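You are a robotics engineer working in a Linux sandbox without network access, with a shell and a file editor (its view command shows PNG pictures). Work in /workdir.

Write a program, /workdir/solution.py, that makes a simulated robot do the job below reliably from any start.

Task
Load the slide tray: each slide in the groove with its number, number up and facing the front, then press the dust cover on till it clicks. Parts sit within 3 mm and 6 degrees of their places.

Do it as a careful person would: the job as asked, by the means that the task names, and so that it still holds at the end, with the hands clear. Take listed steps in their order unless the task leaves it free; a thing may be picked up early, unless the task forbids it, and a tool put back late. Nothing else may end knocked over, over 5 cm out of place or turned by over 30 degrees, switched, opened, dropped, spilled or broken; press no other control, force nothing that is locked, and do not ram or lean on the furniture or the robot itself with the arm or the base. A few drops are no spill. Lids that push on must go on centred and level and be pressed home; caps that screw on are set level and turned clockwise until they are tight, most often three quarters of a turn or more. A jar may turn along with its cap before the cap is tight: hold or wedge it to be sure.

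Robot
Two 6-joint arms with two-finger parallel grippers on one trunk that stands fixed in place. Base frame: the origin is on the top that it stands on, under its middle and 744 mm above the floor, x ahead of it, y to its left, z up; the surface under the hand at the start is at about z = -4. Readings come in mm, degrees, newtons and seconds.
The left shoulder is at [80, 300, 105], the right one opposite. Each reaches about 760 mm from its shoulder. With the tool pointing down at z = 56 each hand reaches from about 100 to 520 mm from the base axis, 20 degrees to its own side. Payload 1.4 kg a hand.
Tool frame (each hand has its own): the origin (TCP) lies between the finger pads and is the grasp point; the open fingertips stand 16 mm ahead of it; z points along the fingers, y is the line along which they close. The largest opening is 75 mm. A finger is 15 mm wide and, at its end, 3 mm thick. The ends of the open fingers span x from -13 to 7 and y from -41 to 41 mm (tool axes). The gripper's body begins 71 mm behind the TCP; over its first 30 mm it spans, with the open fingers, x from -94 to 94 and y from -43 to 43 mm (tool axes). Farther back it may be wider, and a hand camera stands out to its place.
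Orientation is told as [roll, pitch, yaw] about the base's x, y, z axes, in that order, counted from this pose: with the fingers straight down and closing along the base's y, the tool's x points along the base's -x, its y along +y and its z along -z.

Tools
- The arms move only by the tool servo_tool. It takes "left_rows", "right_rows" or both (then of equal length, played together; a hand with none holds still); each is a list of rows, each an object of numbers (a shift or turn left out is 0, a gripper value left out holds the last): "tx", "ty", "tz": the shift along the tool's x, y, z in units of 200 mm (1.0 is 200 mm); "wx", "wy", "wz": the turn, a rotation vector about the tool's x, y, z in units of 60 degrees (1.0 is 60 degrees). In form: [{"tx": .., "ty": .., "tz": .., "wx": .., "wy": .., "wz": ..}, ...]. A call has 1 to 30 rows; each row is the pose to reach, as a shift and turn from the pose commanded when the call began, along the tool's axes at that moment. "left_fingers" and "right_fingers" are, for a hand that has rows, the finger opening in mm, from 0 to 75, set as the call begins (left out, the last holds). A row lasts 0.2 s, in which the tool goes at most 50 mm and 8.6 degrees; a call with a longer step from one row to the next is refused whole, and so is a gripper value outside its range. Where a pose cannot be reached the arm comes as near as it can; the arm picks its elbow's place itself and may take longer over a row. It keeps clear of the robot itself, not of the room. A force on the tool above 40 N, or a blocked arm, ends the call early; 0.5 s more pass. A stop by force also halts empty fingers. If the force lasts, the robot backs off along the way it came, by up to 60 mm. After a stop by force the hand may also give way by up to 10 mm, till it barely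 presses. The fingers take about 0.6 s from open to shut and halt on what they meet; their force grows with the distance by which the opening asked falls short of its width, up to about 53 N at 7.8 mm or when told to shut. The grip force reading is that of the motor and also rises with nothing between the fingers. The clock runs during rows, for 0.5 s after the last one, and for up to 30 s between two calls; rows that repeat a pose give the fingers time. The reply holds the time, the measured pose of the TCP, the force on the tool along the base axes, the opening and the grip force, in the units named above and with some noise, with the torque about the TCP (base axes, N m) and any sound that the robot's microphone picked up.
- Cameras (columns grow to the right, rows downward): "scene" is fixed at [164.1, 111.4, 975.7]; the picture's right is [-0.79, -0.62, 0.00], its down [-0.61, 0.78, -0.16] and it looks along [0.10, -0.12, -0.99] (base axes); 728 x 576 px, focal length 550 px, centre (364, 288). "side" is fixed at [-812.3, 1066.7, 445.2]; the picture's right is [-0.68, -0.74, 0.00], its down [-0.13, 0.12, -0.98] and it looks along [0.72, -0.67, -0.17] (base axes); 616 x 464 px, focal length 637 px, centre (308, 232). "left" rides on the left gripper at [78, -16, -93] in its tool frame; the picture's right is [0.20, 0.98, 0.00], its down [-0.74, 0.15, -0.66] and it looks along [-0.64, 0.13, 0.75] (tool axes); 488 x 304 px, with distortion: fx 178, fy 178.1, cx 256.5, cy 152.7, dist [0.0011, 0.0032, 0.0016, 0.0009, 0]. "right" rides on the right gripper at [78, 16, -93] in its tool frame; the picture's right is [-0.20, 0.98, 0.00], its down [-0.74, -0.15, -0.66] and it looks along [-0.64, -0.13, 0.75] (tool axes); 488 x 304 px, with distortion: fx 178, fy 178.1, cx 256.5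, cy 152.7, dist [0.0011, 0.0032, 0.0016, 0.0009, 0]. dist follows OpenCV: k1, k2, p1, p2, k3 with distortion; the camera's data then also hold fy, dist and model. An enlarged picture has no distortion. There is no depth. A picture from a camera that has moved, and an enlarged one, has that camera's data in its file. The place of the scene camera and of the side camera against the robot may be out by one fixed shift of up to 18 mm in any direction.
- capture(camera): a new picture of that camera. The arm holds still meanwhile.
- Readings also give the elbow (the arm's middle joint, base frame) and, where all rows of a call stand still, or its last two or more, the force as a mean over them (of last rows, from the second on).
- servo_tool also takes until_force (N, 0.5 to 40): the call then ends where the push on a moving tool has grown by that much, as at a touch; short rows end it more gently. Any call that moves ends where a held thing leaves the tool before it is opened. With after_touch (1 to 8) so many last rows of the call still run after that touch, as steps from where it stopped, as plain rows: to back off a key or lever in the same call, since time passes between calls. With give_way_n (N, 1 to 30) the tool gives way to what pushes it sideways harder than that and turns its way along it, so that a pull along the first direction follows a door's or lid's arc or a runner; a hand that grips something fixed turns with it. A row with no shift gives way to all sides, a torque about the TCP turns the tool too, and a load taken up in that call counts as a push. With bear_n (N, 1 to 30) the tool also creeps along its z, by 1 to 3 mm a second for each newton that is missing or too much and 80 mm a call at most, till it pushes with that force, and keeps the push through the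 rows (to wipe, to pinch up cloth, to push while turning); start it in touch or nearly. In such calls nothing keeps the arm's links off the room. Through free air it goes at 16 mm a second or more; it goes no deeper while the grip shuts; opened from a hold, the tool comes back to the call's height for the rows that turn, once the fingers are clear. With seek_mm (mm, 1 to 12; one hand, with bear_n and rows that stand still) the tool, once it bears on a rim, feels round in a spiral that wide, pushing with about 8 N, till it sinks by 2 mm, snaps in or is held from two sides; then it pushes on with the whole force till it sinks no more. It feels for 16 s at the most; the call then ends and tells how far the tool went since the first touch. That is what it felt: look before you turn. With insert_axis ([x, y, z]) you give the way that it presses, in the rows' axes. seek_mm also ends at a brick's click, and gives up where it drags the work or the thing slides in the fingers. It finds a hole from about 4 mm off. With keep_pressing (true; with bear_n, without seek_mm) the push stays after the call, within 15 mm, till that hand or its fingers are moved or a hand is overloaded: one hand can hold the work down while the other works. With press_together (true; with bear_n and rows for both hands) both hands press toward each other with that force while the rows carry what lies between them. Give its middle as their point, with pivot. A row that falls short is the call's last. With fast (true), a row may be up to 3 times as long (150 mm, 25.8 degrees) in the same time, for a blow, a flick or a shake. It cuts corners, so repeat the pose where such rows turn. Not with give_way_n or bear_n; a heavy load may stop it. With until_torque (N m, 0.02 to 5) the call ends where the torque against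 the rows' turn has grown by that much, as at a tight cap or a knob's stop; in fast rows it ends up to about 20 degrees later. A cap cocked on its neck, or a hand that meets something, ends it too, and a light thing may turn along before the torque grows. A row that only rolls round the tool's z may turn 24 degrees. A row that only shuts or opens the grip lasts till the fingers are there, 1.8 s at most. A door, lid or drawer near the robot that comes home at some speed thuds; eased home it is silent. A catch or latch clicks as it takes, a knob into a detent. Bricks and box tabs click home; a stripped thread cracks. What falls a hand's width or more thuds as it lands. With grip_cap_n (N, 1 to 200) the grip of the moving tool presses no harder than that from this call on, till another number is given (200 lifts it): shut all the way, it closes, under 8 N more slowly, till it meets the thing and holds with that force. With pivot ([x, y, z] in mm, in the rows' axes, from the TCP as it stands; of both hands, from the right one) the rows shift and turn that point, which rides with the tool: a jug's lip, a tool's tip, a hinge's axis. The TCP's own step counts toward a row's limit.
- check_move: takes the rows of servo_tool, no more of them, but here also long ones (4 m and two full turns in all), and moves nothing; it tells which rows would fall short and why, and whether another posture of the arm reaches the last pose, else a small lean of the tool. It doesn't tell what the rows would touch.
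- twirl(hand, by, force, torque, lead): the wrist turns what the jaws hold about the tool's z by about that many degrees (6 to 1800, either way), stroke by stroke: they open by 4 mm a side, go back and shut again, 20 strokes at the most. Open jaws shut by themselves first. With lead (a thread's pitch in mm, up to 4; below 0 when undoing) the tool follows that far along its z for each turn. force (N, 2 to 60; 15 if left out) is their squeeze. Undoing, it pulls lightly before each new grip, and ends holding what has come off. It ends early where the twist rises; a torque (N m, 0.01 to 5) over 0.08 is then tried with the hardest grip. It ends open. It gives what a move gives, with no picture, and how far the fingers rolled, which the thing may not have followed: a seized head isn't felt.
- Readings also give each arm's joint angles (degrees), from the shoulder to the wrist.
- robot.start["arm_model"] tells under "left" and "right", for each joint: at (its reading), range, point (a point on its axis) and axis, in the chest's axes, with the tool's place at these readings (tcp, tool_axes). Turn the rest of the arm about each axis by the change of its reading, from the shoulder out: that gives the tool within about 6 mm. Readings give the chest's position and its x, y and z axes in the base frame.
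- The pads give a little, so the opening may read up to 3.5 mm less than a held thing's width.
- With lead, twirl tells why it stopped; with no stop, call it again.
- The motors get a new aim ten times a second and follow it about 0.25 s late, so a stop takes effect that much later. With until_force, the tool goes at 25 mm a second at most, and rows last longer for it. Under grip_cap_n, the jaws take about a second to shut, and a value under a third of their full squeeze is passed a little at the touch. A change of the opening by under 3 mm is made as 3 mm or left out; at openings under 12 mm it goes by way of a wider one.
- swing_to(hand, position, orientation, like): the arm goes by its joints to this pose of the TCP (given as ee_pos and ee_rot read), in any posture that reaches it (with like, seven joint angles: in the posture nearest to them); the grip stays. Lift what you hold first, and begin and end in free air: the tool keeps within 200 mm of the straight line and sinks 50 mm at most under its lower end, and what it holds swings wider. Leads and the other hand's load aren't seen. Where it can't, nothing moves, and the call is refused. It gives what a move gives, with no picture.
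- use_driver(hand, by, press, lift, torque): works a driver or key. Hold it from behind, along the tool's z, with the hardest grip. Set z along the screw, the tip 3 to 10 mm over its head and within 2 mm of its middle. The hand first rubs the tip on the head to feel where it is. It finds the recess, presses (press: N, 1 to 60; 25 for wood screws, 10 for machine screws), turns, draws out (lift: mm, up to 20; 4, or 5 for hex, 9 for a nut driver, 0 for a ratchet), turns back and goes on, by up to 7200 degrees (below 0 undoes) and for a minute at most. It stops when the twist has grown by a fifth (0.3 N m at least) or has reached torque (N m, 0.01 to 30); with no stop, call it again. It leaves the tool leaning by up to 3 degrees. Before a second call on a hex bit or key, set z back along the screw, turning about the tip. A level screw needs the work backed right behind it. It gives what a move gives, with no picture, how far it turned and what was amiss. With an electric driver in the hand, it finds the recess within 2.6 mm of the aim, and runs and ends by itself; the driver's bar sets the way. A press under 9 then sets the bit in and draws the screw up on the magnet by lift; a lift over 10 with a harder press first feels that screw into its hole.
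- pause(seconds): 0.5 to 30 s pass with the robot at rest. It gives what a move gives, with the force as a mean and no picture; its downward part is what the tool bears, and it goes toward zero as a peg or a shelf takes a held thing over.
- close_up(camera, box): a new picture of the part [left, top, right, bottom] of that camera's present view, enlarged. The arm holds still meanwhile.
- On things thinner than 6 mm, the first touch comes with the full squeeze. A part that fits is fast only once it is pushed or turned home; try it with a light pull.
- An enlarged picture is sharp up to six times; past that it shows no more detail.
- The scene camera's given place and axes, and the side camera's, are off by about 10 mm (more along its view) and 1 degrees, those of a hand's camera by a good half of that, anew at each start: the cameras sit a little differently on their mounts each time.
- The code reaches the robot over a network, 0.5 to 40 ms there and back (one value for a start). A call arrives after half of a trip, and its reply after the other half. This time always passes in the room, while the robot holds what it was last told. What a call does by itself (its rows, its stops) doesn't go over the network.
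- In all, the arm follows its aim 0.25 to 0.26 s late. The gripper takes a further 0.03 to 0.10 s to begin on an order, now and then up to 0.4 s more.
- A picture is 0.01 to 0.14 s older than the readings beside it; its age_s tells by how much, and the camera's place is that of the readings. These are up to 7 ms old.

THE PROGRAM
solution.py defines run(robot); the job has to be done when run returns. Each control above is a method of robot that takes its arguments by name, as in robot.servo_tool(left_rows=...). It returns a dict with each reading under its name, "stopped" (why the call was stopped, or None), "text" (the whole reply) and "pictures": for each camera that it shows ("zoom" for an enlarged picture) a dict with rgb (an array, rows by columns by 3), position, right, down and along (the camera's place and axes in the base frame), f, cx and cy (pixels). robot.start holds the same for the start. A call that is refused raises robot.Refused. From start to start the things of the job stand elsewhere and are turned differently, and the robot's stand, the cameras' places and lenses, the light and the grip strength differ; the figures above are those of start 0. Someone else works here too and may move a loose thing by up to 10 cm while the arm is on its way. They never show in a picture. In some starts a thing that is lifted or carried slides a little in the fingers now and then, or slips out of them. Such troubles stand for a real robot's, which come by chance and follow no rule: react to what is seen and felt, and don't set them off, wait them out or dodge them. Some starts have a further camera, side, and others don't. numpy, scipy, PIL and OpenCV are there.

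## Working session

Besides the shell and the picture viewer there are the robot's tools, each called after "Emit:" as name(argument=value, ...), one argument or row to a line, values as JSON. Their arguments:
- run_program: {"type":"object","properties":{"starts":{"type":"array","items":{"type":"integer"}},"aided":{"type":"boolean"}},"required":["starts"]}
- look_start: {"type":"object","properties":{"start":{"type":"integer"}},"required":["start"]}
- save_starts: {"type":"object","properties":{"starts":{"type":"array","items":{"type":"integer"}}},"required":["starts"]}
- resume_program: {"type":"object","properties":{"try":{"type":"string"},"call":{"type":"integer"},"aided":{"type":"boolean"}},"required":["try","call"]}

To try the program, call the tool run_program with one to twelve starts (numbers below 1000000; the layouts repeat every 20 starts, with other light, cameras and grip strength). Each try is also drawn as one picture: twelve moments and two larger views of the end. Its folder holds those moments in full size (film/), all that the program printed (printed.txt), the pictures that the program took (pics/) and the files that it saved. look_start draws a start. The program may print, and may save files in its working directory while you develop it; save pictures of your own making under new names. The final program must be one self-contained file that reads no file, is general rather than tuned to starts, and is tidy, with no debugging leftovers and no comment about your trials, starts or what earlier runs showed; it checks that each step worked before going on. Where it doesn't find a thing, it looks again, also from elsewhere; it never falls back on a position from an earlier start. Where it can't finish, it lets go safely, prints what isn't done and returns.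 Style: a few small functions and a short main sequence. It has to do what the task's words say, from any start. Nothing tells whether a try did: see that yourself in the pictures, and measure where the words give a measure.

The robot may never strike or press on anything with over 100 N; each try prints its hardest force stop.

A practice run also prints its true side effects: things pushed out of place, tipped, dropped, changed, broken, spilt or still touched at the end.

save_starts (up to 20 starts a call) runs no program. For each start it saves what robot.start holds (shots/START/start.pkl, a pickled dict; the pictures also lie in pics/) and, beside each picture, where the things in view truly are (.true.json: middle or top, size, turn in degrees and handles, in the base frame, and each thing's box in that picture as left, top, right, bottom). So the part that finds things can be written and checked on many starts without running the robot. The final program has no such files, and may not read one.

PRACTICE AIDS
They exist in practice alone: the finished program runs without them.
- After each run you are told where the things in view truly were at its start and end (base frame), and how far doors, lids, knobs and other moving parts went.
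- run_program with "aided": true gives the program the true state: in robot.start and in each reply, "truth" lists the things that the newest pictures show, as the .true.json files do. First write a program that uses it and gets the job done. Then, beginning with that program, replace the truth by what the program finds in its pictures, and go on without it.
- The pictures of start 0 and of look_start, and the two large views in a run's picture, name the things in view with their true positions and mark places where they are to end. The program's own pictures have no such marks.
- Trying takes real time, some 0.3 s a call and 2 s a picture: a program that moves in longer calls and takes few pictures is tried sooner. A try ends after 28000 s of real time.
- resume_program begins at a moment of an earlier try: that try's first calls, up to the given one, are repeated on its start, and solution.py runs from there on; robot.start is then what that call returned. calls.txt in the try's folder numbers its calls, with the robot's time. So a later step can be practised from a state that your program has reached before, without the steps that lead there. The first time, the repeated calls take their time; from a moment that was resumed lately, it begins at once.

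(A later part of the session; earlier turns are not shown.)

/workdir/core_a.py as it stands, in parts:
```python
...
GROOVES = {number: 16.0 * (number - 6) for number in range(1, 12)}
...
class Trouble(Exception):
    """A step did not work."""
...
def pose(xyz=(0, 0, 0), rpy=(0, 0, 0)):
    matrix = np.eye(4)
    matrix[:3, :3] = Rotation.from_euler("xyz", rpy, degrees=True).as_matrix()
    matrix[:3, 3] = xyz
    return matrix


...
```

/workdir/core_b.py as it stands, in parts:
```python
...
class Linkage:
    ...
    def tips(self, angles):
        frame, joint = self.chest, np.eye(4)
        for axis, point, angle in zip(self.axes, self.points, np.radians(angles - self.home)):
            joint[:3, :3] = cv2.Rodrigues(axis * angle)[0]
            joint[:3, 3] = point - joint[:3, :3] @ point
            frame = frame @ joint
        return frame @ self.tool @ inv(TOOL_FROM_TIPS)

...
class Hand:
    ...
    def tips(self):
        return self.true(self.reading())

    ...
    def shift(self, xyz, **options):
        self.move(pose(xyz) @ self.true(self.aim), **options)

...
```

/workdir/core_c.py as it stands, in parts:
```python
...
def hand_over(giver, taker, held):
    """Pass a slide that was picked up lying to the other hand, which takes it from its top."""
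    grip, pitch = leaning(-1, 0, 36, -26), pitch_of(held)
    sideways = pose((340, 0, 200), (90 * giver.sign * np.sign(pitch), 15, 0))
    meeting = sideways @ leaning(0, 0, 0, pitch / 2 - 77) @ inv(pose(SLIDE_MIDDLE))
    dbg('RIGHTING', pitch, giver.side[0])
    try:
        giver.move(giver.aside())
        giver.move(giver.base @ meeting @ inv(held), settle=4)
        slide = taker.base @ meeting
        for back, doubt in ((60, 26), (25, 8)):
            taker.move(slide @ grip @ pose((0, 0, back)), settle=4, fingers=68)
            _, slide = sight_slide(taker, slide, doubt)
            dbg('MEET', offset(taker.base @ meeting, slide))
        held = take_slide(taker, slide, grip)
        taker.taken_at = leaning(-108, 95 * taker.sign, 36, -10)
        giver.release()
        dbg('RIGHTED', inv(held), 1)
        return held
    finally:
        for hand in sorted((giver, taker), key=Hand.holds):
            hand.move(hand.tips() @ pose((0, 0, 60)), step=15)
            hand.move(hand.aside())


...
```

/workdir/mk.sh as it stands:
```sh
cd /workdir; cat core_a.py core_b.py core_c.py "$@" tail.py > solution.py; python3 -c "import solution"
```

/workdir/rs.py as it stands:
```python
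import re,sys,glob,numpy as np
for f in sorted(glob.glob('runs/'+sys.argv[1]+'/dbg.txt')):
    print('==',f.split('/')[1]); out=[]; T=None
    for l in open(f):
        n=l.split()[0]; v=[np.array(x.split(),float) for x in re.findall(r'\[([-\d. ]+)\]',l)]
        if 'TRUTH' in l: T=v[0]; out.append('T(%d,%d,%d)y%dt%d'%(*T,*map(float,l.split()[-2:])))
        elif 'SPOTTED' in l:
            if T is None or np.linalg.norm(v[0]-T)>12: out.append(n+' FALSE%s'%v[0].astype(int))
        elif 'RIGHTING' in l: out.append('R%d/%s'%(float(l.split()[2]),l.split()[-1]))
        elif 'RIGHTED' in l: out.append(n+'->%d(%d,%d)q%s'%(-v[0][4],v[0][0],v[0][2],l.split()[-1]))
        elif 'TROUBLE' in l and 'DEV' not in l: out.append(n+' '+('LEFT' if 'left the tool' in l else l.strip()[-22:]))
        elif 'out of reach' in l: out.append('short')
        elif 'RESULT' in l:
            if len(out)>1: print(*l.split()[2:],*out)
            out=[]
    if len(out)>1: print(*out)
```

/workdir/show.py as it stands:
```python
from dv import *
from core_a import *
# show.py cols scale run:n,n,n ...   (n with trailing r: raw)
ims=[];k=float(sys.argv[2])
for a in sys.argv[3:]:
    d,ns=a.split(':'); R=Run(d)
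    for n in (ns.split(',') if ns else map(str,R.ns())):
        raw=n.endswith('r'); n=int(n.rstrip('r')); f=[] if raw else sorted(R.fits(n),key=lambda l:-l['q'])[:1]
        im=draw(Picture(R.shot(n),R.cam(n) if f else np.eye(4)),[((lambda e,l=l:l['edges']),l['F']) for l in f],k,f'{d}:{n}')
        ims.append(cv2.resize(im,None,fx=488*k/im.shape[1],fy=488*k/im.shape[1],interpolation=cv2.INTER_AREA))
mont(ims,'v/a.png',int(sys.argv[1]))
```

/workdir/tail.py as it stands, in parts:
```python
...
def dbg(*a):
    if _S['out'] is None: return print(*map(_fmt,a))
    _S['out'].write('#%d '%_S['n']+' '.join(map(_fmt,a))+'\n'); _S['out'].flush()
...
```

Emit:
run_program(
  starts=[0,1,3,7,8,12],
  aided=true,
)

```text
start 0: the program ran to its end; ended at 736 s after 396 calls; force stops 0; side effects: none; picture: runs/022_start0/film.png
truly, at the start (base frame, mm): red slide middle [425.0, 223.0, 29.0], turned -88.0 degrees; yellow slide middle [274.0, -124.0, 29.0], turned -88.0 degrees; blue slide middle [350.0, 220.0, 29.0], turned -88.0 degrees; white slide middle [356.0, -280.0, 29.0], turned -88.0 degrees; green slide middle [281.0, -284.0, 29.0], turned -88.0 degrees; orange slide middle [353.0, 140.0, 29.0], turned -88.0 degrees; purple slide middle [349.0, -121.0, 29.0], turned -88.0 degrees; grey slide middle [428.0, 143.0, 29.0], turned -88.0 degrees; pink slide middle [352.0, -201.0, 29.0], turned -88.0 degrees; teal slide middle [347.0, 300.0, 29.0], turned -88.0 degrees; brown slide middle [277.0, -204.0, 29.0], turned -88.0 degrees; dust cover middle [432.0, -197.0, 32.0], turned 2.0 degrees; slide tray middle [324.0, 8.0, 19.0], turned -88.0 degrees; slide tray board middle [324.0, 8.0, 7.0], turned -88.0 degrees; slide tray leaflet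 middle [590.0, 18.0, 128.0], turned -89.0 degrees; juice pan middle [273.0, 342.0, -230.0], turned -88.0 degrees
truly, at the end (base frame, mm): red slide middle [425.0, 223.0, 29.0], turned -88.0 degrees; yellow slide middle [274.0, -123.0, 29.0], turned -88.0 degrees; blue slide middle [350.0, 219.0, 29.0], turned -88.0 degrees; white slide middle [356.0, -280.0, 29.0], turned -88.0 degrees; green slide middle [281.0, -283.0, 29.0], turned -88.0 degrees; orange slide middle [324.0, 10.0, 34.0], turned -88.0 degrees; purple slide middle [340.0, 10.0, 34.0], turned -88.0 degrees; grey slide middle [356.0, 10.0, 34.0], turned -87.0 degrees; pink slide middle [372.0, 11.0, 34.0], turned -88.0 degrees; teal slide middle [388.0, 12.0, 34.0], turned -88.0 degrees; brown slide middle [404.0, 13.0, 34.0], turned -88.0 degrees; dust cover middle [432.0, -197.0, 32.0], turned 2.0 degrees; slide tray middle [324.0, 9.0, 19.0], turned -88.0 degrees; slide tray board middle [324.0, 9.0, 7.0], turned -88.0 degrees; strainer sleeve middle [160.0, 217.0, -197.0], turned -88.0 degrees; juice pan middle [273.0, 342.0, -230.0], turned -88.0 degrees
Not done: dev end. Slides not loaded: [1, 2, 3, 4, 5]. The cover is not clicked on.

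start 1: the program ran to its end; ended at 694 s after 392 calls; force stops 0; side effects: none; picture: runs/022_start1/film.png
truly, at the start (base frame, mm): red slide middle [484.0, 142.0, 24.0], turned -94.0 degrees; yellow slide middle [298.0, -187.0, 24.0], turned -94.0 degrees; blue slide middle [410.0, 147.0, 24.0], turned -94.0 degrees; white slide middle [362.0, -351.0, 24.0], turned -94.0 degrees; green slide middle [287.0, -346.0, 24.0], turned -94.0 degrees; orange slide middle [404.0, 67.0, 24.0], turned -94.0 degrees; purple slide middle [373.0, -192.0, 24.0], turned -94.0 degrees; grey slide middle [479.0, 62.0, 24.0], turned -94.0 degrees; pink slide middle [367.0, -271.0, 24.0], turned -94.0 degrees; teal slide middle [415.0, 227.0, 24.0], turned -94.0 degrees; brown slide middle [293.0, -267.0, 24.0], turned -94.0 degrees; dust cover middle [447.0, -277.0, 27.0], turned -4.0 degrees; slide tray middle [361.0, -61.0, 14.0], turned -94.0 degrees; slide tray board middle [361.0, -61.0, 2.0], turned -94.0 degrees; slide tray leaflet middle [630.0, -78.0, 124.0], turned -96.0 degrees
truly, at the end (base frame, mm): red slide middle [484.0, 142.0, 24.0], turned -94.0 degrees; yellow slide middle [298.0, -186.0, 24.0], turned -94.0 degrees; blue slide middle [410.0, 147.0, 24.0], turned -94.0 degrees; white slide middle [362.0, -351.0, 24.0], turned -94.0 degrees; green slide middle [288.0, -346.0, 24.0], turned -94.0 degrees; orange slide middle [361.0, -60.0, 29.0], turned -93.0 degrees; purple slide middle [377.0, -62.0, 29.0], turned -94.0 degrees; grey slide middle [393.0, -62.0, 29.0], turned -94.0 degrees; pink slide middle [409.0, -63.0, 29.0], turned -94.0 degrees; teal slide middle [425.0, -64.0, 29.0], turned -94.0 degrees; brown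 slide middle [441.0, -66.0, 29.0], turned -94.0 degrees; dust cover middle [447.0, -276.0, 27.0], turned -4.0 degrees; slide tray middle [361.0, -60.0, 14.0], turned -94.0 degrees; slide tray board middle [361.0, -60.0, 2.0], turned -94.0 degrees
Not done: dev end. Slides not loaded: [1, 2, 3, 4, 5]. The cover is not clicked on.

start 3: the program ran to its end; ended at 643 s after 362 calls; force stops 0; side effects: none; picture: runs/022_start3/film.png
truly, at the start (base frame, mm): red slide middle [477.0, 169.0, 23.0], turned -96.0 degrees; yellow slide middle [278.0, -152.0, 23.0], turned -96.0 degrees; blue slide middle [403.0, 177.0, 23.0], turned -96.0 degrees; white slide middle [337.0, -319.0, 23.0], turned -96.0 degrees; green slide middle [262.0, -312.0, 23.0], turned -96.0 degrees; orange slide middle [394.0, 97.0, 23.0], turned -96.0 degrees; purple slide middle [353.0, -160.0, 23.0], turned -96.0 degrees; grey slide middle [469.0, 89.0, 23.0], turned -96.0 degrees; pink slide middle [345.0, -240.0, 23.0], turned -96.0 degrees; teal slide middle [411.0, 256.0, 23.0], turned -96.0 degrees; brown slide middle [270.0, -232.0, 23.0], turned -96.0 degrees; dust cover middle [424.0, -248.0, 26.0], turned -6.0 degrees; slide tray middle [346.0, -29.0, 14.0], turned -96.0 degrees; slide tray board middle [346.0, -29.0, 1.0], turned -96.0 degrees; slide tray leaflet middle [607.0, -39.0, 123.0], turned -97.0 degrees
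truly, at the end (base frame, mm): red slide middle [477.0, 169.0, 23.0], turned -96.0 degrees; yellow slide middle [278.0, -152.0, 23.0], turned -96.0 degrees; blue slide middle [403.0, 177.0, 23.0], turned -96.0 degrees; white slide middle [337.0, -319.0, 23.0], turned -96.0 degrees; green slide middle [262.0, -312.0, 23.0], turned -96.0 degrees; orange slide middle [346.0, -29.0, 28.0], turned -96.0 degrees; purple slide middle [362.0, -31.0, 28.0], turned -96.0 degrees; grey slide middle [378.0, -32.0, 28.0], turned -96.0 degrees; pink slide middle [394.0, -34.0, 28.0], turned -96.0 degrees; teal slide middle [410.0, -35.0, 28.0], turned -96.0 degrees; brown slide middle [426.0, -37.0, 28.0], turned -96.0 degrees; dust cover middle [424.0, -248.0, 26.0], turned -6.0 degrees; slide tray middle [346.0, -29.0, 14.0], turned -96.0 degrees; slide tray board middle [346.0, -29.0, 1.0], turned -96.0 degrees; slide tray leaflet middle [608.0, -39.0, 123.0], turned -97.0 degrees
Not done: dev end. Slides not loaded: [1, 2, 3, 4, 5]. The cover is not clicked on.

start 7: the program ran to its end; ended at 669 s after 372 calls; force stops 0; side effects: none; picture: runs/022_start7/film.png
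truly, at the start (base frame, mm): red slide middle [477.0, 197.0, 24.0], turned -92.0 degrees; yellow slide middle [297.0, -135.0, 24.0], turned -92.0 degrees; blue slide middle [402.0, 200.0, 24.0], turned -92.0 degrees; white slide middle [366.0, -299.0, 24.0], turned -92.0 degrees; green slide middle [291.0, -295.0, 24.0], turned -92.0 degrees; orange slide middle [398.0, 120.0, 24.0], turned -92.0 degrees; purple slide middle [372.0, -139.0, 24.0], turned -92.0 degrees; grey slide middle [473.0, 117.0, 24.0], turned -92.0 degrees; pink slide middle [369.0, -219.0, 24.0], turned -92.0 degrees; teal slide middle [405.0, 280.0, 24.0], turned -92.0 degrees; brown slide middle [294.0, -215.0, 24.0], turned -92.0 degrees; dust cover middle [449.0, -222.0, 27.0], turned -2.0 degrees; slide tray middle [358.0, -8.0, 15.0], turned -92.0 degrees; slide tray board middle [358.0, -8.0, 2.0], turned -92.0 degrees; slide tray leaflet middle [632.0, -13.0, 124.0], turned -93.0 degrees
truly, at the end (base frame, mm): red slide middle [477.0, 197.0, 24.0], turned -92.0 degrees; yellow slide middle [298.0, -135.0, 24.0], turned -92.0 degrees; blue slide middle [403.0, 200.0, 24.0], turned -92.0 degrees; white slide middle [366.0, -298.0, 24.0], turned -93.0 degrees; green slide middle [291.0, -295.0, 24.0], turned -93.0 degrees; orange slide middle [359.0, -7.0, 29.0], turned -92.0 degrees; purple slide middle [375.0, -8.0, 29.0], turned -92.0 degrees; grey slide middle [390.0, -9.0, 29.0], turned -93.0 degrees; pink slide middle [407.0, -10.0, 29.0], turned -92.0 degrees; teal slide middle [423.0, -10.0, 29.0], turned -92.0 degrees; brown slide middle [439.0, -10.0, 29.0], turned -92.0 degrees; dust cover middle [449.0, -222.0, 27.0], turned -2.0 degrees; slide tray middle [359.0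, -7.0, 15.0], turned -92.0 degrees; slide tray board middle [359.0, -8.0, 2.0], turned -93.0 degrees
Not done: dev end. Slides not loaded: [1, 2, 3, 4, 5]. The cover is not clicked on.

start 8: the program ran to its end; ended at 693 s after 383 calls; force stops 0; side effects: none; picture: runs/022_start8/film.png
truly, at the start (base frame, mm): red slide middle [462.0, 226.0, 27.0], turned -84.0 degrees; yellow slide middle [334.0, -129.0, 27.0], turned -84.0 degrees; blue slide middle [387.0, 218.0, 27.0], turned -84.0 degrees; white slide middle [425.0, -281.0, 27.0], turned -84.0 degrees; green slide middle [351.0, -288.0, 27.0], turned -84.0 degrees; orange slide middle [396.0, 139.0, 27.0], turned -84.0 degrees; purple slide middle [408.0, -121.0, 27.0], turned -84.0 degrees; grey slide middle [470.0, 147.0, 27.0], turned -84.0 degrees; pink slide middle [417.0, -201.0, 27.0], turned -84.0 degrees; teal slide middle [379.0, 298.0, 27.0], turned -84.0 degrees; brown slide middle [342.0, -209.0, 27.0], turned -84.0 degrees; dust cover middle [496.0, -193.0, 30.0], turned 6.0 degrees; slide tray middle [375.0, 6.0, 18.0], turned -84.0 degrees; slide tray board middle [375.0, 6.0, 5.0], turned -84.0 degrees; slide tray leaflet middle [649.0, 32.0, 127.0], turned -84.0 degrees
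truly, at the end (base frame, mm): red slide middle [461.0, 227.0, 27.0], turned -84.0 degrees; yellow slide middle [334.0, -129.0, 27.0], turned -84.0 degrees; blue slide middle [387.0, 219.0, 27.0], turned -84.0 degrees; white slide middle [425.0, -280.0, 27.0], turned -84.0 degrees; green slide middle [351.0, -288.0, 27.0], turned -84.0 degrees; orange slide middle [374.0, 7.0, 32.0], turned -84.0 degrees; purple slide middle [390.0, 8.0, 32.0], turned -84.0 degrees; grey slide middle [406.0, 9.0, 32.0], turned -84.0 degrees; pink slide middle [422.0, 11.0, 32.0], turned -84.0 degrees; teal slide middle [438.0, 12.0, 32.0], turned -84.0 degrees; brown slide middle [454.0, 14.0, 32.0], turned -84.0 degrees; dust cover middle [497.0, -192.0, 30.0], turned 6.0 degrees; slide tray middle [374.0, 6.0, 18.0], turned -84.0 degrees; slide tray board middle [375.0, 6.0, 5.0], turned -84.0 degrees
Not done: dev end. Slides not loaded: [1, 2, 3, 4, 5]. The cover is not clicked on.

start 12: the program ran to its end; ended at 498 s after 311 calls; force stops 0; side effects: none; picture: runs/022_start12/film.png
truly, at the start (base frame, mm): red slide middle [513.0, 197.0, 28.0], turned -95.0 degrees; yellow slide middle [319.0, -128.0, 28.0], turned -95.0 degrees; blue slide middle [438.0, 203.0, 28.0], turned -95.0 degrees; white slide middle [380.0, -294.0, 28.0], turned -95.0 degrees; green slide middle [305.0, -287.0, 28.0], turned -95.0 degrees; orange slide middle [431.0, 123.0, 28.0], turned -95.0 degrees; purple slide middle [394.0, -134.0, 28.0], turned -95.0 degrees; grey slide middle [506.0, 117.0, 28.0], turned -95.0 degrees; pink slide middle [387.0, -214.0, 28.0], turned -95.0 degrees; teal slide middle [445.0, 283.0, 28.0], turned -95.0 degrees; brown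 slide middle [312.0, -208.0, 28.0], turned -95.0 degrees; dust cover middle [467.0, -221.0, 31.0], turned -5.0 degrees; slide tray middle [385.0, -3.0, 19.0], turned -95.0 degrees; slide tray board middle [385.0, -3.0, 6.0], turned -95.0 degrees; slide tray leaflet middle [657.0, -55.0, 128.0], turned -95.0 degrees
truly, at the end (base frame, mm): red slide middle [513.0, 198.0, 28.0], turned -95.0 degrees; yellow slide middle [319.0, -128.0, 28.0], turned -95.0 degrees; blue slide middle [438.0, 203.0, 28.0], turned -95.0 degrees; white slide middle [380.0, -294.0, 28.0], turned -95.0 degrees; green slide middle [305.0, -287.0, 28.0], turned -95.0 degrees; orange slide middle [385.0, -3.0, 33.0], turned -95.0 degrees; purple slide middle [400.0, -4.0, 33.0], turned -95.0 degrees; grey slide middle [416.0, -5.0, 33.0], turned -95.0 degrees; pink slide middle [432.0, -6.0, 33.0], turned -95.0 degrees; teal slide middle [448.0, -8.0, 33.0], turned -95.0 degrees; brown slide middle [465.0, -9.0, 33.0], turned -95.0 degrees; dust cover middle [467.0, -221.0, 31.0], turned -5.0 degrees; slide tray middle [385.0, -3.0, 19.0], turned -95.0 degrees; slide tray board middle [385.0, -3.0, 6.0], turned -95.0 degrees
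Not done: dev end. Slides not loaded: [1, 2, 3, 4, 5]. The cover is not clicked on.
```

```bash
cd /workdir && python3 rs.py '022*' | cut -c1-230; grep -h MEET runs/022*/dbg.txt | head -30; grep -h " sight " runs/022*/dbg.txt | awk '{print int($NF*10)}' | sort | uniq -c
```

```text
== 022_start0
10 ok T(-6,269,1)y23t90 R-73/l #139->26(-1,35)q1 T(64,0,30)y-1t0
9 ok T(43,-209,10)y-1t110 R125/r #200->25(-1,36)q1 T(48,0,30)y0t0
7 ok T(41,-172,10)y-90t90 T(-106,-94,1)y-23t90 R106/r #312->25(-1,36)q1 T(16,0,30)y0t0
6 ok T(14,132,10)y0t110 R-94/l #373->26(0,36)q1 T(0,1,30)y0t0
== 022_start1
11 ok T(-45,-211,36)y2t19 T(-102,-95,2)y-5t90 R105/r #137->26(-1,36)q1 T(80,0,30)y0t0
10 ok T(7,290,9)y0t106 R-93/l #202->25(0,35)q1 T(64,0,30)y0t0
8 ok T(80,126,10)y15t105 short short short R-88/l #291->25(-1,35)q1 T(32,1,30)y0t0
7 ok T(20,-125,31)y0t17 T(16,0,30)y0t0
== 022_start12
11 ok T(-54,-210,25)y0t0 T(80,-1,30)y-1t0
9 ok #150 LEFT T(20,-212,32)y0t17 T(47,0,30)y0t0
8 ok T(109,135,31)y0t15 short short T(31,0,30)y0t0
6 ok T(34,129,25)y0t0 T(0,0,30)y0t0
== 022_start3
11 ok T(-23,-210,9)y0t106 R121/r #109->25(0,35)q1 T(80,0,30)y0t0
10 ok T(84,284,2)y1t90 R106/l #175->25(-1,34)q1 T(63,0,30)y0t0
9 ok T(20,-214,31)y0t15 T(48,0,30)y0t0
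8 ok T(141,118,4)y0t104 R118/l #291->26(0,35)q1 T(32,0,30)y0t0
== 022_start7
11 ok T(-56,-217,33)y-1t23 T(80,0,30)y0t0
10 ok T(86,267,2)y8t90 R105/l #161->26(0,35)q1 T(64,0,30)y0t0
9 ok T(-11,-204,9)y0t107 R-90/r #222->26(0,35)q1 T(48,-1,30)y0t0
8 ok T(79,143,9)y7t106 #269 de is not where it was #271 BLE the fingers missed T(77,150,2)y6t90 #287 de is not where it was R-75/l #301->25(-1,36)q1 T(32,0,30)y-1t0
== 022_start8
9 ok T(44,-207,10)y0t109 R125/r #159->25(0,36)q1 T(48,0,30)y0t0
8 ok T(75,153,9)y-20t107 short R-97/l #226->26(-1,35)q1 T(32,-1,30)y0t0
7 ok T(42,-147,10)y0t110 R124/r #293->26(-1,36)q1 T(16,0,30)y0t0
6 ok T(68,155,10)y30t108 R126/l #360->26(0,36)q1 T(0,1,30)y0t0
#133 MEET [1.5 -3.0 -2.2 0.4 -1.9 -1.0]
#135 MEET [1.5 -3.2 -2.3 0.1 -2.1 -1.1]
#194 MEET [-4.0 2.6 -2.9 -2.1 0.5 -0.5]
#196 MEET [-3.8 2.8 -1.7 -2.2 0.7 -0.5]
#306 MEET [-1.3 8.0 -2.8 -0.4 1.1 0.2]
#308 MEET [-2.6 8.8 -2.8 -0.8 1.3 -0.2]
#367 MEET [-0.1 -1.0 -3.9 -0.6 -0.9 -2.7]
#369 MEET [-0.1 -1.0 -3.4 -0.4 -1.2 -2.4]
#131 MEET [-13.7 1.6 -2.4 -0.6 1.5 -0.3]
#133 MEET [-13.2 1.7 -2.4 -0.7 1.6 -0.3]
#196 MEET [1.5 -3.7 -11.5 -0.0 1.2 -0.6]
#198 MEET [0.4 -4.0 -11.8 0.0 1.0 -0.6]
#285 MEET [-0.7 -1.9 -15.0 0.4 -1.1 -1.4]
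#287 MEET [-0.8 -2.4 -14.7 -0.6 -1.3 -2.5]
#103 MEET [-11.0 4.5 7.0 -0.5 0.6 -0.2]
#105 MEET [-11.0 4.3 8.1 -1.2 1.2 -1.0]
#169 MEET [17.7 -3.7 -3.9 0.3 -0.0 -0.7]
#171 MEET [16.5 -4.1 -3.2 0.4 -0.1 -0.4]
#285 MEET [-3.0 1.3 -9.9 1.5 -0.1 -2.4]
#287 MEET [-2.6 1.6 -9.8 1.4 -0.0 -2.5]
#155 MEET [23.4 -1.5 -15.6 2.5 0.8 0.6]
#157 MEET [22.8 -2.4 -15.7 2.8 0.8 0.9]
#216 MEET [13.1 -1.9 14.4 0.7 1.8 2.3]
#218 MEET [13.0 -2.3 14.9 0.7 1.7 2.5]
#295 MEET [-3.6 -1.9 -23.5 0.0 -2.4 0.5]
#297 MEET [-3.8 -2.5 -23.4 -0.6 -2.5 0.4]
#153 MEET [0.9 3.7 -3.0 -1.2 0.8 -0.9]
#155 MEET [0.5 3.4 -2.2 -1.6 0.6 -1.2]
#220 MEET [1.1 3.6 -7.0 3.0 3.4 -5.2]
#222 MEET [0.8 3.4 -6.5 3.1 2.9 -5.3]
     36 10
      2 4
      2 5
      2 6
      8 7
     18 8
    138 9
```

View /workdir/runs/022_start0/film.png

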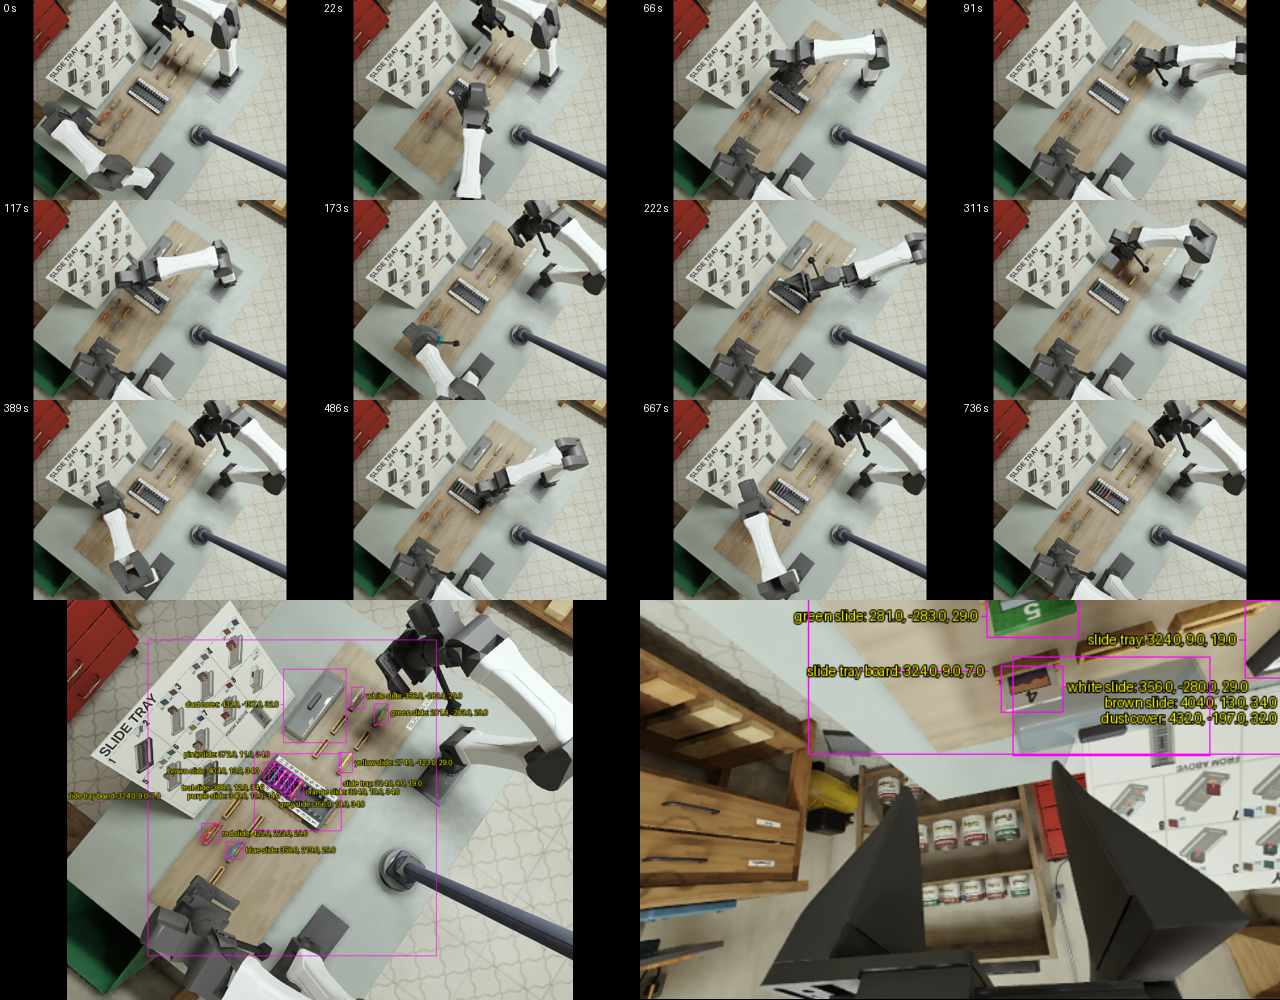

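```bash
cd /workdir && sed -i 's/((60, 26), (25, 8))/((80, 40), (25, 8))/' core_c.py && cp x.py x1.py && cat > x.py <<'E'

# dev: release some slides once during the carry
_pick,_load,_done=pick_slide,load_slide,{}
def pick_slide(hand,number,slide):
    if 'rng' not in _done:
        _done['rng']=np.random.default_rng(int(abs(hand.base[0,3])*100)); _done['drop']=set(_done['rng'].choice(np.arange(6,12),3,replace=False).tolist())
    rng=_done['rng']; _done[number]=_done.get(number,0)+1
    if _done[number]>4: raise KeyboardInterrupt
    held=_pick(hand,number,slide)
    if number in _done['drop']:
        f=[1,rng.uniform(.6,1),rng.uniform(.1,.6)][len(_done['drop'])-1]
        _done['drop'].discard(number)
        goal=pose((GROOVES[number],0,85 if f<1 else rng.uniform(40,70)))@inv(held)
        way=goal[:3,3]-hand.tips()[:3,3]
        hand.shift(way*(f,f,min(f,.3))); hand.shift((0,0,way[2]*(f-min(f,.3))))
        hand.shift(way*(.03,.03,0), fingers=56, step=15)
        raise Trouble('DEV DROP %d %.2f'%(number,f))
    return held
def load_slide(hands,number,slide):
    if number<6: raise Trouble('dev end')
    try: _load(hands,number,slide); dbg('RESULT',number,'ok')
    except (Trouble,KeyboardInterrupt):
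        dbg('RESULT',number,'FAIL'); raise Trouble('dev stop')
def close_tray(hands): pass
E
sh mk.sh x.py; grep -n -B3 -A3 'left the tool' runs/022_start12/dbg.txt | cut -c1-150 | head -12
```

```text
200-#148     mv r 212.60 [381.3, -214.5, 62.0] [2.9, -28.7, -6.8] F [0.5, -0.3, -0.9] g 49.50 21.70
201-#149     mv r 214.10 [380.2, -215.2, 136.9] [2.9, -28.7, -6.9] F [-0.3, -0.8, -0.9] g 49.50 21.60
202-#150     mv r 215.70 [386.5, -212.0, 93.0] [2.9, -27.2, -7.5] F [1.3, 0.8, 0.1] g 34.30 0.00
203:#150 NOTE stopped in row 3 (right hand): the held thing left the tool; the commanded pose is now the measured one {'stopped in row 3 (right hand)'
204:#150 TROUBLE stopped in row 3 (right hand): the held thing left the tool; the commanded pose is now the measured one
205-#151     mv r 217.80 [386.7, -211.8, 93.1] [3.0, -27.2, -7.5] F [0.6, -0.5, 0.6] g 68.30 0.10
206-#152     mv r 219.10 [386.4, -212.1, 133.1] [2.8, -26.8, -7.4] F [-0.5, -0.2, -1.1] g 68.30 0.10
207-#153     mv r 221.10 [406.6, -11.1, 110.2] [3.1, -27.3, -7.4] F [-2.4, -1.7, -0.2] g 75.00 0.10
```

Emit:
run_program(
  starts=[2,4,5,6,10,13],
  aided=true,
)

```text
start 2: the program ran to its end; ended at 571 s after 336 calls; force stops 0; side effects: none; picture: runs/023_start2/film.png
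truly, at the start (base frame, mm): red slide middle [450.0, 195.0, 25.0], turned -90.0 degrees; yellow slide middle [287.0, -146.0, 25.0], turned -90.0 degrees; blue slide middle [375.0, 195.0, 25.0], turned -90.0 degrees; white slide middle [363.0, -306.0, 25.0], turned -90.0 degrees; green slide middle [288.0, -306.0, 25.0], turned -90.0 degrees; orange slide middle [376.0, 115.0, 25.0], turned -90.0 degrees; purple slide middle [362.0, -146.0, 25.0], turned -90.0 degrees; grey slide middle [451.0, 115.0, 25.0], turned -90.0 degrees; pink slide middle [363.0, -226.0, 25.0], turned -90.0 degrees; teal slide middle [375.0, 275.0, 25.0], turned -90.0 degrees; brown slide middle [288.0, -226.0, 25.0], turned -90.0 degrees; dust cover middle [443.0, -225.0, 28.0], turned 0.0 degrees; slide tray middle [342.0, -16.0, 15.0], turned -90.0 degrees; slide tray board middle [342.0, -16.0, 3.0], turned -90.0 degrees; slide tray leaflet middle [613.0, 18.0, 124.0], turned -90.0 degrees
truly, at the end (base frame, mm): red slide middle [450.0, 195.0, 25.0], turned -90.0 degrees; yellow slide middle [287.0, -146.0, 25.0], turned -90.0 degrees; blue slide middle [375.0, 195.0, 25.0], turned -90.0 degrees; white slide middle [363.0, -305.0, 25.0], turned -90.0 degrees; green slide middle [288.0, -306.0, 25.0], turned -90.0 degrees; orange slide middle [342.0, -16.0, 30.0], turned -90.0 degrees; purple slide middle [358.0, -15.0, 30.0], turned -89.0 degrees; grey slide middle [373.0, -15.0, 30.0], turned -90.0 degrees; pink slide middle [390.0, -16.0, 30.0], turned -90.0 degrees; teal slide middle [406.0, -15.0, 30.0], turned -90.0 degrees; brown slide middle [422.0, -16.0, 30.0], turned -90.0 degrees; dust cover middle [443.0, -225.0, 28.0], turned 0.0 degrees; slide tray middle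 [342.0, -16.0, 15.0], turned -90.0 degrees; slide tray board middle [342.0, -16.0, 3.0], turned -90.0 degrees
Not done: dev end. Slides not loaded: [1, 2, 3, 4, 5]. The cover is not clicked on.

start 4: the program ran to its end; ended at 526 s after 313 calls; force stops 0; side effects: none; picture: runs/023_start4/film.png
truly, at the start (base frame, mm): red slide middle [473.0, 167.0, 30.0], turned -93.0 degrees; yellow slide middle [291.0, -164.0, 30.0], turned -93.0 degrees; blue slide middle [398.0, 171.0, 30.0], turned -93.0 degrees; white slide middle [358.0, -328.0, 30.0], turned -93.0 degrees; green slide middle [283.0, -324.0, 30.0], turned -93.0 degrees; orange slide middle [394.0, 91.0, 30.0], turned -93.0 degrees; purple slide middle [366.0, -168.0, 30.0], turned -93.0 degrees; grey slide middle [469.0, 87.0, 30.0], turned -93.0 degrees; pink slide middle [362.0, -248.0, 30.0], turned -93.0 degrees; teal slide middle [402.0, 251.0, 30.0], turned -93.0 degrees; brown slide middle [287.0, -244.0, 30.0], turned -93.0 degrees; dust cover middle [442.0, -252.0, 33.0], turned -3.0 degrees; slide tray middle [352.0, -37.0, 21.0], turned -93.0 degrees; slide tray board middle [352.0, -37.0, 8.0], turned -93.0 degrees; slide tray leaflet middle [626.0, -10.0, 130.0], turned -95.0 degrees
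truly, at the end (base frame, mm): red slide middle [473.0, 167.0, 30.0], turned -93.0 degrees; yellow slide middle [291.0, -164.0, 30.0], turned -93.0 degrees; blue slide middle [398.0, 171.0, 30.0], turned -93.0 degrees; white slide middle [358.0, -328.0, 30.0], turned -93.0 degrees; green slide middle [283.0, -324.0, 30.0], turned -93.0 degrees; orange slide middle [353.0, -37.0, 35.0], turned -93.0 degrees; purple slide middle [369.0, -39.0, 35.0], turned -94.0 degrees; grey slide middle [385.0, -40.0, 35.0], turned -93.0 degrees; pink slide middle [401.0, -40.0, 35.0], turned -93.0 degrees; teal slide middle [417.0, -41.0, 35.0], turned -93.0 degrees; brown slide middle [433.0, -42.0, 35.0], turned -94.0 degrees; dust cover middle [443.0, -319.0, 33.0], turned -3.0 degrees; slide tray middle [353.0, -37.0, 21.0], turned -93.0 degrees; slide tray board middle [352.0, -37.0, 8.0], turned -93.0 degrees
Not done: dev end. Slides not loaded: [1, 2, 3, 4, 5]. The cover is not clicked on.

start 5: the program ran to its end; ended at 494 s after 260 calls; force stops 0; side effects: none; picture: runs/023_start5/film.png
truly, at the start (base frame, mm): red slide middle [411.0, 274.0, 31.0], turned -84.0 degrees; yellow slide middle [281.0, -81.0, 31.0], turned -84.0 degrees; blue slide middle [336.0, 266.0, 31.0], turned -84.0 degrees; white slide middle [372.0, -233.0, 31.0], turned -84.0 degrees; green slide middle [297.0, -240.0, 31.0], turned -84.0 degrees; orange slide middle [344.0, 187.0, 31.0], turned -84.0 degrees; purple slide middle [355.0, -73.0, 31.0], turned -84.0 degrees; grey slide middle [419.0, 194.0, 31.0], turned -84.0 degrees; pink slide middle [364.0, -153.0, 31.0], turned -84.0 degrees; teal slide middle [328.0, 346.0, 31.0], turned -84.0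 degrees; brown slide middle [289.0, -161.0, 31.0], turned -84.0 degrees; dust cover middle [443.0, -145.0, 34.0], turned 6.0 degrees; slide tray middle [322.0, 54.0, 22.0], turned -84.0 degrees; slide tray board middle [322.0, 54.0, 9.0], turned -84.0 degrees; slide tray leaflet middle [596.0, -9.0, 131.0], turned -86.0 degrees
truly, at the end (base frame, mm): red slide middle [411.0, 273.0, 31.0], turned -84.0 degrees; yellow slide middle [281.0, -82.0, 31.0], turned -84.0 degrees; blue slide middle [336.0, 266.0, 31.0], turned -84.0 degrees; white slide middle [372.0, -233.0, 31.0], turned -84.0 degrees; green slide middle [297.0, -241.0, 31.0], turned -84.0 degrees; orange slide middle [344.0, 186.0, 31.0], turned -84.0 degrees; purple slide middle [356.0, -74.0, 31.0], turned -84.0 degrees; grey slide middle [419.0, 194.0, 31.0], turned -84.0 degrees; pink slide middle [364.0, -153.0, 31.0], turned -84.0 degrees; teal slide middle [215.0, 125.0, 8.0], turned -69.0 degrees; brown slide middle [402.0, 63.0, 36.0], turned -83.0 degrees; dust cover middle [443.0, -145.0, 34.0], turned 6.0 degrees; slide tray middle [323.0, 53.0, 22.0], turned -84.0 degrees; slide tray board middle [323.0, 53.0, 9.0], turned -84.0 degrees; slide tray leaflet middle [596.0, -9.0, 131.0], turned -86.0 degrees
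Not done: dev stop. Slides not loaded: [1, 2, 3, 4, 5, 6, 7, 8, 9, 10]. The cover is not clicked on.

start 6: the program ran to its end; ended at 600 s after 349 calls; force stops 0; side effects: none; picture: runs/023_start6/film.png
truly, at the start (base frame, mm): red slide middle [502.0, 239.0, 32.0], turned -92.0 degrees; yellow slide middle [325.0, -95.0, 32.0], turned -92.0 degrees; blue slide middle [427.0, 242.0, 32.0], turned -92.0 degrees; white slide middle [395.0, -257.0, 32.0], turned -92.0 degrees; green slide middle [320.0, -255.0, 32.0], turned -92.0 degrees; orange slide middle [424.0, 162.0, 32.0], turned -92.0 degrees; purple slide middle [400.0, -97.0, 32.0], turned -92.0 degrees; grey slide middle [499.0, 159.0, 32.0], turned -92.0 degrees; pink slide middle [398.0, -177.0, 32.0], turned -92.0 degrees; teal slide middle [430.0, 322.0, 32.0], turned -92.0 degrees; brown slide middle [323.0, -175.0, 32.0], turned -92.0 degrees; dust cover middle [478.0, -180.0, 35.0], turned -2.0 degrees; slide tray middle [385.0, 33.0, 23.0], turned -92.0 degrees; slide tray board middle [385.0, 33.0, 10.0], turned -92.0 degrees; slide tray leaflet middle [645.0, 22.0, 132.0], turned -92.0 degrees
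truly, at the end (base frame, mm): red slide middle [502.0, 239.0, 32.0], turned -92.0 degrees; yellow slide middle [325.0, -95.0, 32.0], turned -92.0 degrees; blue slide middle [427.0, 242.0, 32.0], turned -92.0 degrees; white slide middle [395.0, -257.0, 32.0], turned -92.0 degrees; green slide middle [320.0, -255.0, 32.0], turned -92.0 degrees; orange slide middle [385.0, 33.0, 37.0], turned -92.0 degrees; purple slide middle [401.0, 32.0, 37.0], turned -92.0 degrees; grey slide middle [417.0, 32.0, 37.0], turned -93.0 degrees; pink slide middle [433.0, 30.0, 37.0], turned -93.0 degrees; teal slide middle [448.0, 30.0, 37.0], turned -92.0 degrees; brown slide middle [465.0, 30.0, 37.0], turned -92.0 degrees; dust cover middle [478.0, -180.0, 35.0], turned -2.0 degrees; slide tray middle [385.0, 33.0, 23.0], turned -92.0 degrees; slide tray board middle [385.0, 33.0, 10.0], turned -92.0 degrees
Not done: dev end. Slides not loaded: [1, 2, 3, 4, 5]. The cover is not clicked on.

start 10: the program ran to its end; ended at 484 s after 260 calls; force stops 0; side effects: none; picture: runs/023_start10/film.png
truly, at the start (base frame, mm): red slide middle [435.0, 232.0, 28.0], turned -87.0 degrees; yellow slide middle [291.0, -117.0, 28.0], turned -87.0 degrees; blue slide middle [361.0, 227.0, 28.0], turned -87.0 degrees; white slide middle [375.0, -273.0, 28.0], turned -87.0 degrees; green slide middle [300.0, -277.0, 28.0], turned -87.0 degrees; orange slide middle [365.0, 148.0, 28.0], turned -87.0 degrees; purple slide middle [366.0, -113.0, 28.0], turned -87.0 degrees; grey slide middle [440.0, 152.0, 28.0], turned -87.0 degrees; pink slide middle [371.0, -193.0, 28.0], turned -87.0 degrees; teal slide middle [356.0, 307.0, 28.0], turned -87.0 degrees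; brown slide middle [296.0, -197.0, 28.0], turned -87.0 degrees; dust cover middle [450.0, -188.0, 31.0], turned 3.0 degrees; slide tray middle [338.0, 16.0, 18.0], turned -87.0 degrees; slide tray board middle [338.0, 16.0, 6.0], turned -87.0 degrees; slide tray leaflet middle [603.0, 25.0, 128.0], turned -88.0 degrees
truly, at the end (base frame, mm): red slide middle [435.0, 232.0, 28.0], turned -87.0 degrees; yellow slide middle [291.0, -117.0, 28.0], turned -87.0 degrees; blue slide middle [361.0, 227.0, 28.0], turned -87.0 degrees; white slide middle [375.0, -273.0, 28.0], turned -87.0 degrees; green slide middle [300.0, -277.0, 28.0], turned -87.0 degrees; orange slide middle [365.0, 148.0, 28.0], turned -87.0 degrees; purple slide middle [366.0, -113.0, 28.0], turned -87.0 degrees; grey slide middle [354.0, 22.0, 39.0], turned -109.0 degrees; pink slide middle [386.0, 18.0, 33.0], turned -87.0 degrees; teal slide middle [401.0, 20.0, 33.0], turned -87.0 degrees; brown slide middle [417.0, 20.0, 33.0], turned -87.0 degrees; dust cover middle [450.0, -188.0, 31.0], turned 3.0 degrees; slide tray middle [338.0, 16.0, 18.0], turned -87.0 degrees; slide tray board middle [338.0, 16.0, 6.0], turned -87.0 degrees; slide tray leaflet middle [603.0, 25.0, 128.0], turned -88.0 degrees
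Not done: dev stop. Slides not loaded: [1, 2, 3, 4, 5, 6, 7, 8]. The cover is not clicked on.

start 13: the program ran to its end; ended at 405 s after 219 calls; force stops 0; side effects: none; picture: runs/023_start13/film.png
truly, at the start (base frame, mm): red slide middle [422.0, 110.0, 28.0], turned -91.0 degrees; yellow slide middle [252.0, -228.0, 28.0], turned -91.0 degrees; blue slide middle [347.0, 111.0, 28.0], turned -91.0 degrees; white slide middle [325.0, -389.0, 28.0], turned -91.0 degrees; green slide middle [250.0, -388.0, 28.0], turned -91.0 degrees; orange slide middle [346.0, 31.0, 28.0], turned -91.0 degrees; purple slide middle [327.0, -229.0, 28.0], turned -91.0 degrees; grey slide middle [421.0, 30.0, 28.0], turned -91.0 degrees; pink slide middle [326.0, -309.0, 28.0], turned -91.0 degrees; teal slide middle [348.0, 191.0, 28.0], turned -91.0 degrees; brown slide middle [251.0, -308.0, 28.0], turned -91.0 degrees; dust cover middle [406.0, -310.0, 31.0], turned -1.0 degrees; slide tray middle [309.0, -98.0, 18.0], turned -91.0 degrees; slide tray board middle [309.0, -98.0, 6.0], turned -91.0 degrees; slide tray leaflet middle [573.0, -78.0, 127.0], turned -91.0 degrees
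truly, at the end (base frame, mm): red slide middle [422.0, 110.0, 28.0], turned -91.0 degrees; yellow slide middle [252.0, -228.0, 28.0], turned -91.0 degrees; blue slide middle [347.0, 111.0, 28.0], turned -91.0 degrees; white slide middle [325.0, -389.0, 28.0], turned -91.0 degrees; green slide middle [250.0, -388.0, 28.0], turned -91.0 degrees; orange slide middle [346.0, 31.0, 28.0], turned -91.0 degrees; purple slide middle [327.0, -229.0, 28.0], turned -91.0 degrees; grey slide middle [421.0, 30.0, 28.0], turned -91.0 degrees; pink slide middle [326.0, -309.0, 28.0], turned -91.0 degrees; teal slide middle [364.0, -99.0, 41.0], turned -57.0 degrees; brown slide middle [390.0, -99.0, 33.0], turned -91.0 degrees; dust cover middle [406.0, -310.0, 31.0], turned -1.0 degrees; slide tray middle [309.0, -98.0, 18.0], turned -91.0 degrees; slide tray board middle [309.0, -98.0, 6.0], turned -91.0 degrees; slide tray leaflet middle [573.0, -78.0, 127.0], turned -91.0 degrees
Not done: dev stop. Slides not loaded: [1, 2, 3, 4, 5, 6, 7, 8, 9, 10]. The cover is not clicked on.
```

```bash
cd /workdir && python3 rs.py '023*' | cut -c1-230; for s in 5 10 13; do grep -v " mv " runs/023_start$s/dbg.txt | tac | sed '/DEV DROP/q' | tac | head -12 | cut -c1-120; done
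```

```text
== 023_start10
11 ok T(-18,-155,25)y0t0 T(80,0,30)y0t0
8 FAIL T(16,5,36)y-22t75 short short short short #256  slide 8 was not found
== 023_start13
11 ok T(-12,-159,25)y1t0 T(80,0,30)y0t0
10 FAIL T(55,0,38)y34t58 short short short short short short short short short #215 slide 10 was not found
== 023_start2
11 ok T(-6,-134,25)y0t0 T(79,0,30)y0t0
9 ok T(52,-2,39)y169t138 short short #181 LEFT T(-118,-105,1)y121t90 T(-104,-103,1)y20t90 R105/r #245->26(0,36)q1 T(48,0,30)y0t0
== 023_start4
11 ok T(-16,-152,25)y0t1 T(80,0,30)y0t0
9 ok T(51,-162,14)y269t90 short #181 de is not where it was T(-103,-86,2)y-20t90 R105/r #222->25(-1,35)q1 T(48,0,30)y0t0
== 023_start5
11 ok T(-25,-104,9)y4t73 #96 de is not where it was R-56/r #115->24(-6,40)q1 T(79,0,30)y0t0
10 FAIL T(59,136,25)y-87t90 short #192 de is not where it was T(-99,82,2)y15t90 #222 BLE the fingers missed T(-98,82,2)y15t90 #246 BLE the fingers missed T(-99,82,2)y15t90
== 023_start6
11 ok T(-6,-133,25)y0t0 T(79,0,30)y0t0
8 ok T(56,181,25)y259t90 short short short short short short T(-96,114,2)y-19t90 R104/l #280->26(0,36)q1 T(32,0,30)y-1t0
#152 TROUBLE DEV DROP 10 0.76
#156 bearings [-0.1 -0.1 0.5 0.0 -0.0 0.0] 11
#156 read 11 0.73 0.75
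#156 groove 10 [9.9 0.5 3.9 -0.5 -2.5 -0.1] 0.52
#158 TRUTH 10 [59.6 136.5 25.0] -87.00 90
#160 fits 0.94 0.92 0.87 0.87 0.86 0.79
#161 fits 0.89 0.81 0.78 0.76
#161 read 8 0.79 0.88
#161 read 6 0.89 0.99
#161 read 10 0.79 0.80
#161 read 10 0.79 0.80
#162 fits 0.80 0.78
#179 TROUBLE DEV DROP 8 0.85
#183 bearings [0.4 -0.2 0.3 0.1 -0.0 0.0] 12
#183 read 7 0.52 0.59
#183 groove 8 [-4.5 -0.9 1.9 0.2 -2.2 -0.5] 0.23
#185 TRUTH 8 [16.3 5.2 36.0] -22.00 75
#187 fits 0.83 0.83 0.83 0.82 0.82 0.82 0.81 0.81
#188 fits
#189 fits
#190 fits
#194 fits 0.86 0.86 0.78 0.78 0.77 0.75 0.74 0.74
#195 fits
#196 fits
#136 TROUBLE DEV DROP 10 0.92
#140 bearings [1.5 -1.5 -0.4 0.2 0.0 0.0] 9
#140 read 9 0.47 0.53
#140 groove 10 [-9.4 -0.1 2.0 -0.0 -2.1 -0.6] 0.36
#142 TRUTH 10 [55.0 -0.0 38.0] 34.00 58
#143 NOTE None {'left hand out of reach, approached as far as the arm can': 'row 12 (row 12: joint 4 at its end (1 is at
#144 fits 0.80 0.77 0.76 0.76 0.76 0.75 0.74 0.74
#145 fits
#146 fits 0.72
#146 read 10 0.74 0.74
#147 fits
#148 NOTE None {'left hand out of reach, approached as far as the arm can': 'row 1 (row 1: joint 4 at its end (1 is at t
```

```bash
cd /workdir && grep -n -E "^#(21[2-9]|22[0-2]) " runs/023_start5/dbg.txt | cut -c1-130; python3 show.py 3 1 '023_start5:221' '023_start10:187r,194r' '023_start13:144r,146' '023_start5:192'
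```

```text
290:#212 sight [-125.5 77.0 -1.3 -11.1 88.6 11.3] 1.00
291:#212 pick 10 [-125.5 77.0 -1.3 -11.1 88.6 11.3] [-0.0 -105.8 -0.0]
292:#212 read 10 0.74 0.93
293:#213     mv l 397.50 [209.5, 121.9, 41.2] [-2.0, -16.4, 22.1] F [-3.4, 5.7, 21.0] g 67.50 0.00
294:#214 sight [-126.9 75.9 -2.8 -11.0 89.5 11.3] 0.96
295:#214 miss [12.7 -1.9 23.4 -1.8 -2.5 0.3]
296:#215     mv l 401.00 [209.5, 121.6, 41.3] [-1.8, -15.7, 21.8] F [-3.7, 6.6, 21.1] g 67.50 0.10
297:#216 sight [-127.3 75.6 -2.7 -10.9 89.5 11.3] 0.99
298:#216 miss [12.8 -1.9 23.3 -1.7 -1.8 0.1]
299:#217     mv l 404.50 [209.4, 121.6, 41.3] [-1.8, -15.9, 21.9] F [-2.3, 5.3, 21.9] g 67.50 0.10
300:#218 sight [-127.4 75.6 -2.8 -11.0 89.6 11.2] 0.95
301:#218 miss [12.9 -1.9 23.4 -1.6 -2.0 0.2]
302:#219     mv l 407.90 [209.6, 121.6, 41.2] [-1.8, -15.9, 21.9] F [-3.4, 5.8, 22.9] g 67.50 0.10
303:#220 sight [-127.1 75.6 -2.8 -11.1 89.5 11.3] 0.97
304:#220 miss [12.8 -2.0 23.4 -1.7 -2.0 0.1]
305:#221     mv l 412.60 [222.0, 95.7, 44.3] [-8.6, -15.5, 24.2] F [-1.7, 0.5, 16.5] g 0.00 40.80
306:#222     mv l 414.60 [210.9, 120.2, 41.1] [-2.0, -16.2, 22.1] F [-2.8, 5.7, 22.3] g 67.20 0.00
307:#222 TROUBLE the fingers missedTraceback (most recent call last):
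  File "/workdir/show.py", line 9, in <module>
    im=draw(Picture(R.shot(n),R.cam(n) if f else np.eye(4)),[((lambda e,l=l:l['edges']),l['F']) for l in f],k,f'{d}:{n}')
                    ~~~~~~^^^
  File "/workdir/dv.py", line 25, in shot
    l=[l for l in s.log if l['n']==n and 'shot' in l][0]
      ~~~~~~~~~~~~~~~~~~~~~~~~~~~~~~~~~~~~~~~~~~~~~~~^^^
IndexError: list index out of range
```

View /workdir/v/a.png

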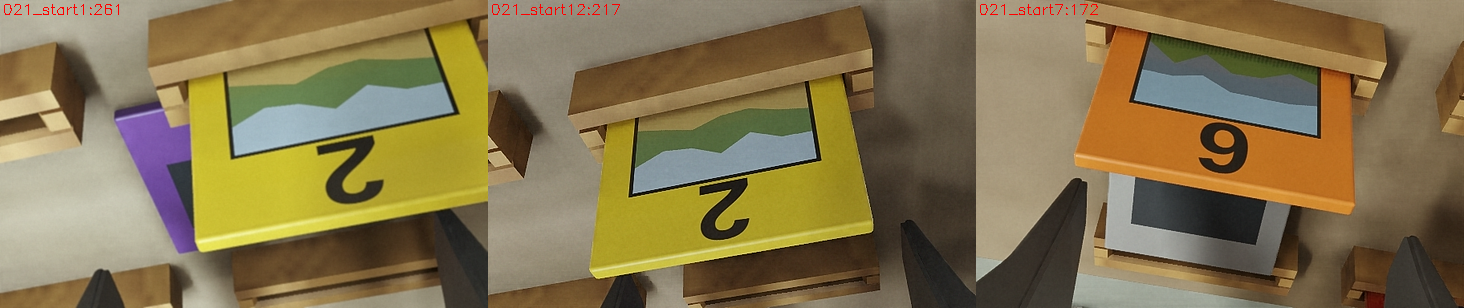

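```bash
cd /workdir && python3 show.py 3 1 '023_start5:220' '023_start10:187r,194r' '023_start13:144r,146' '023_start5:192'
```

```text
(no output)
```

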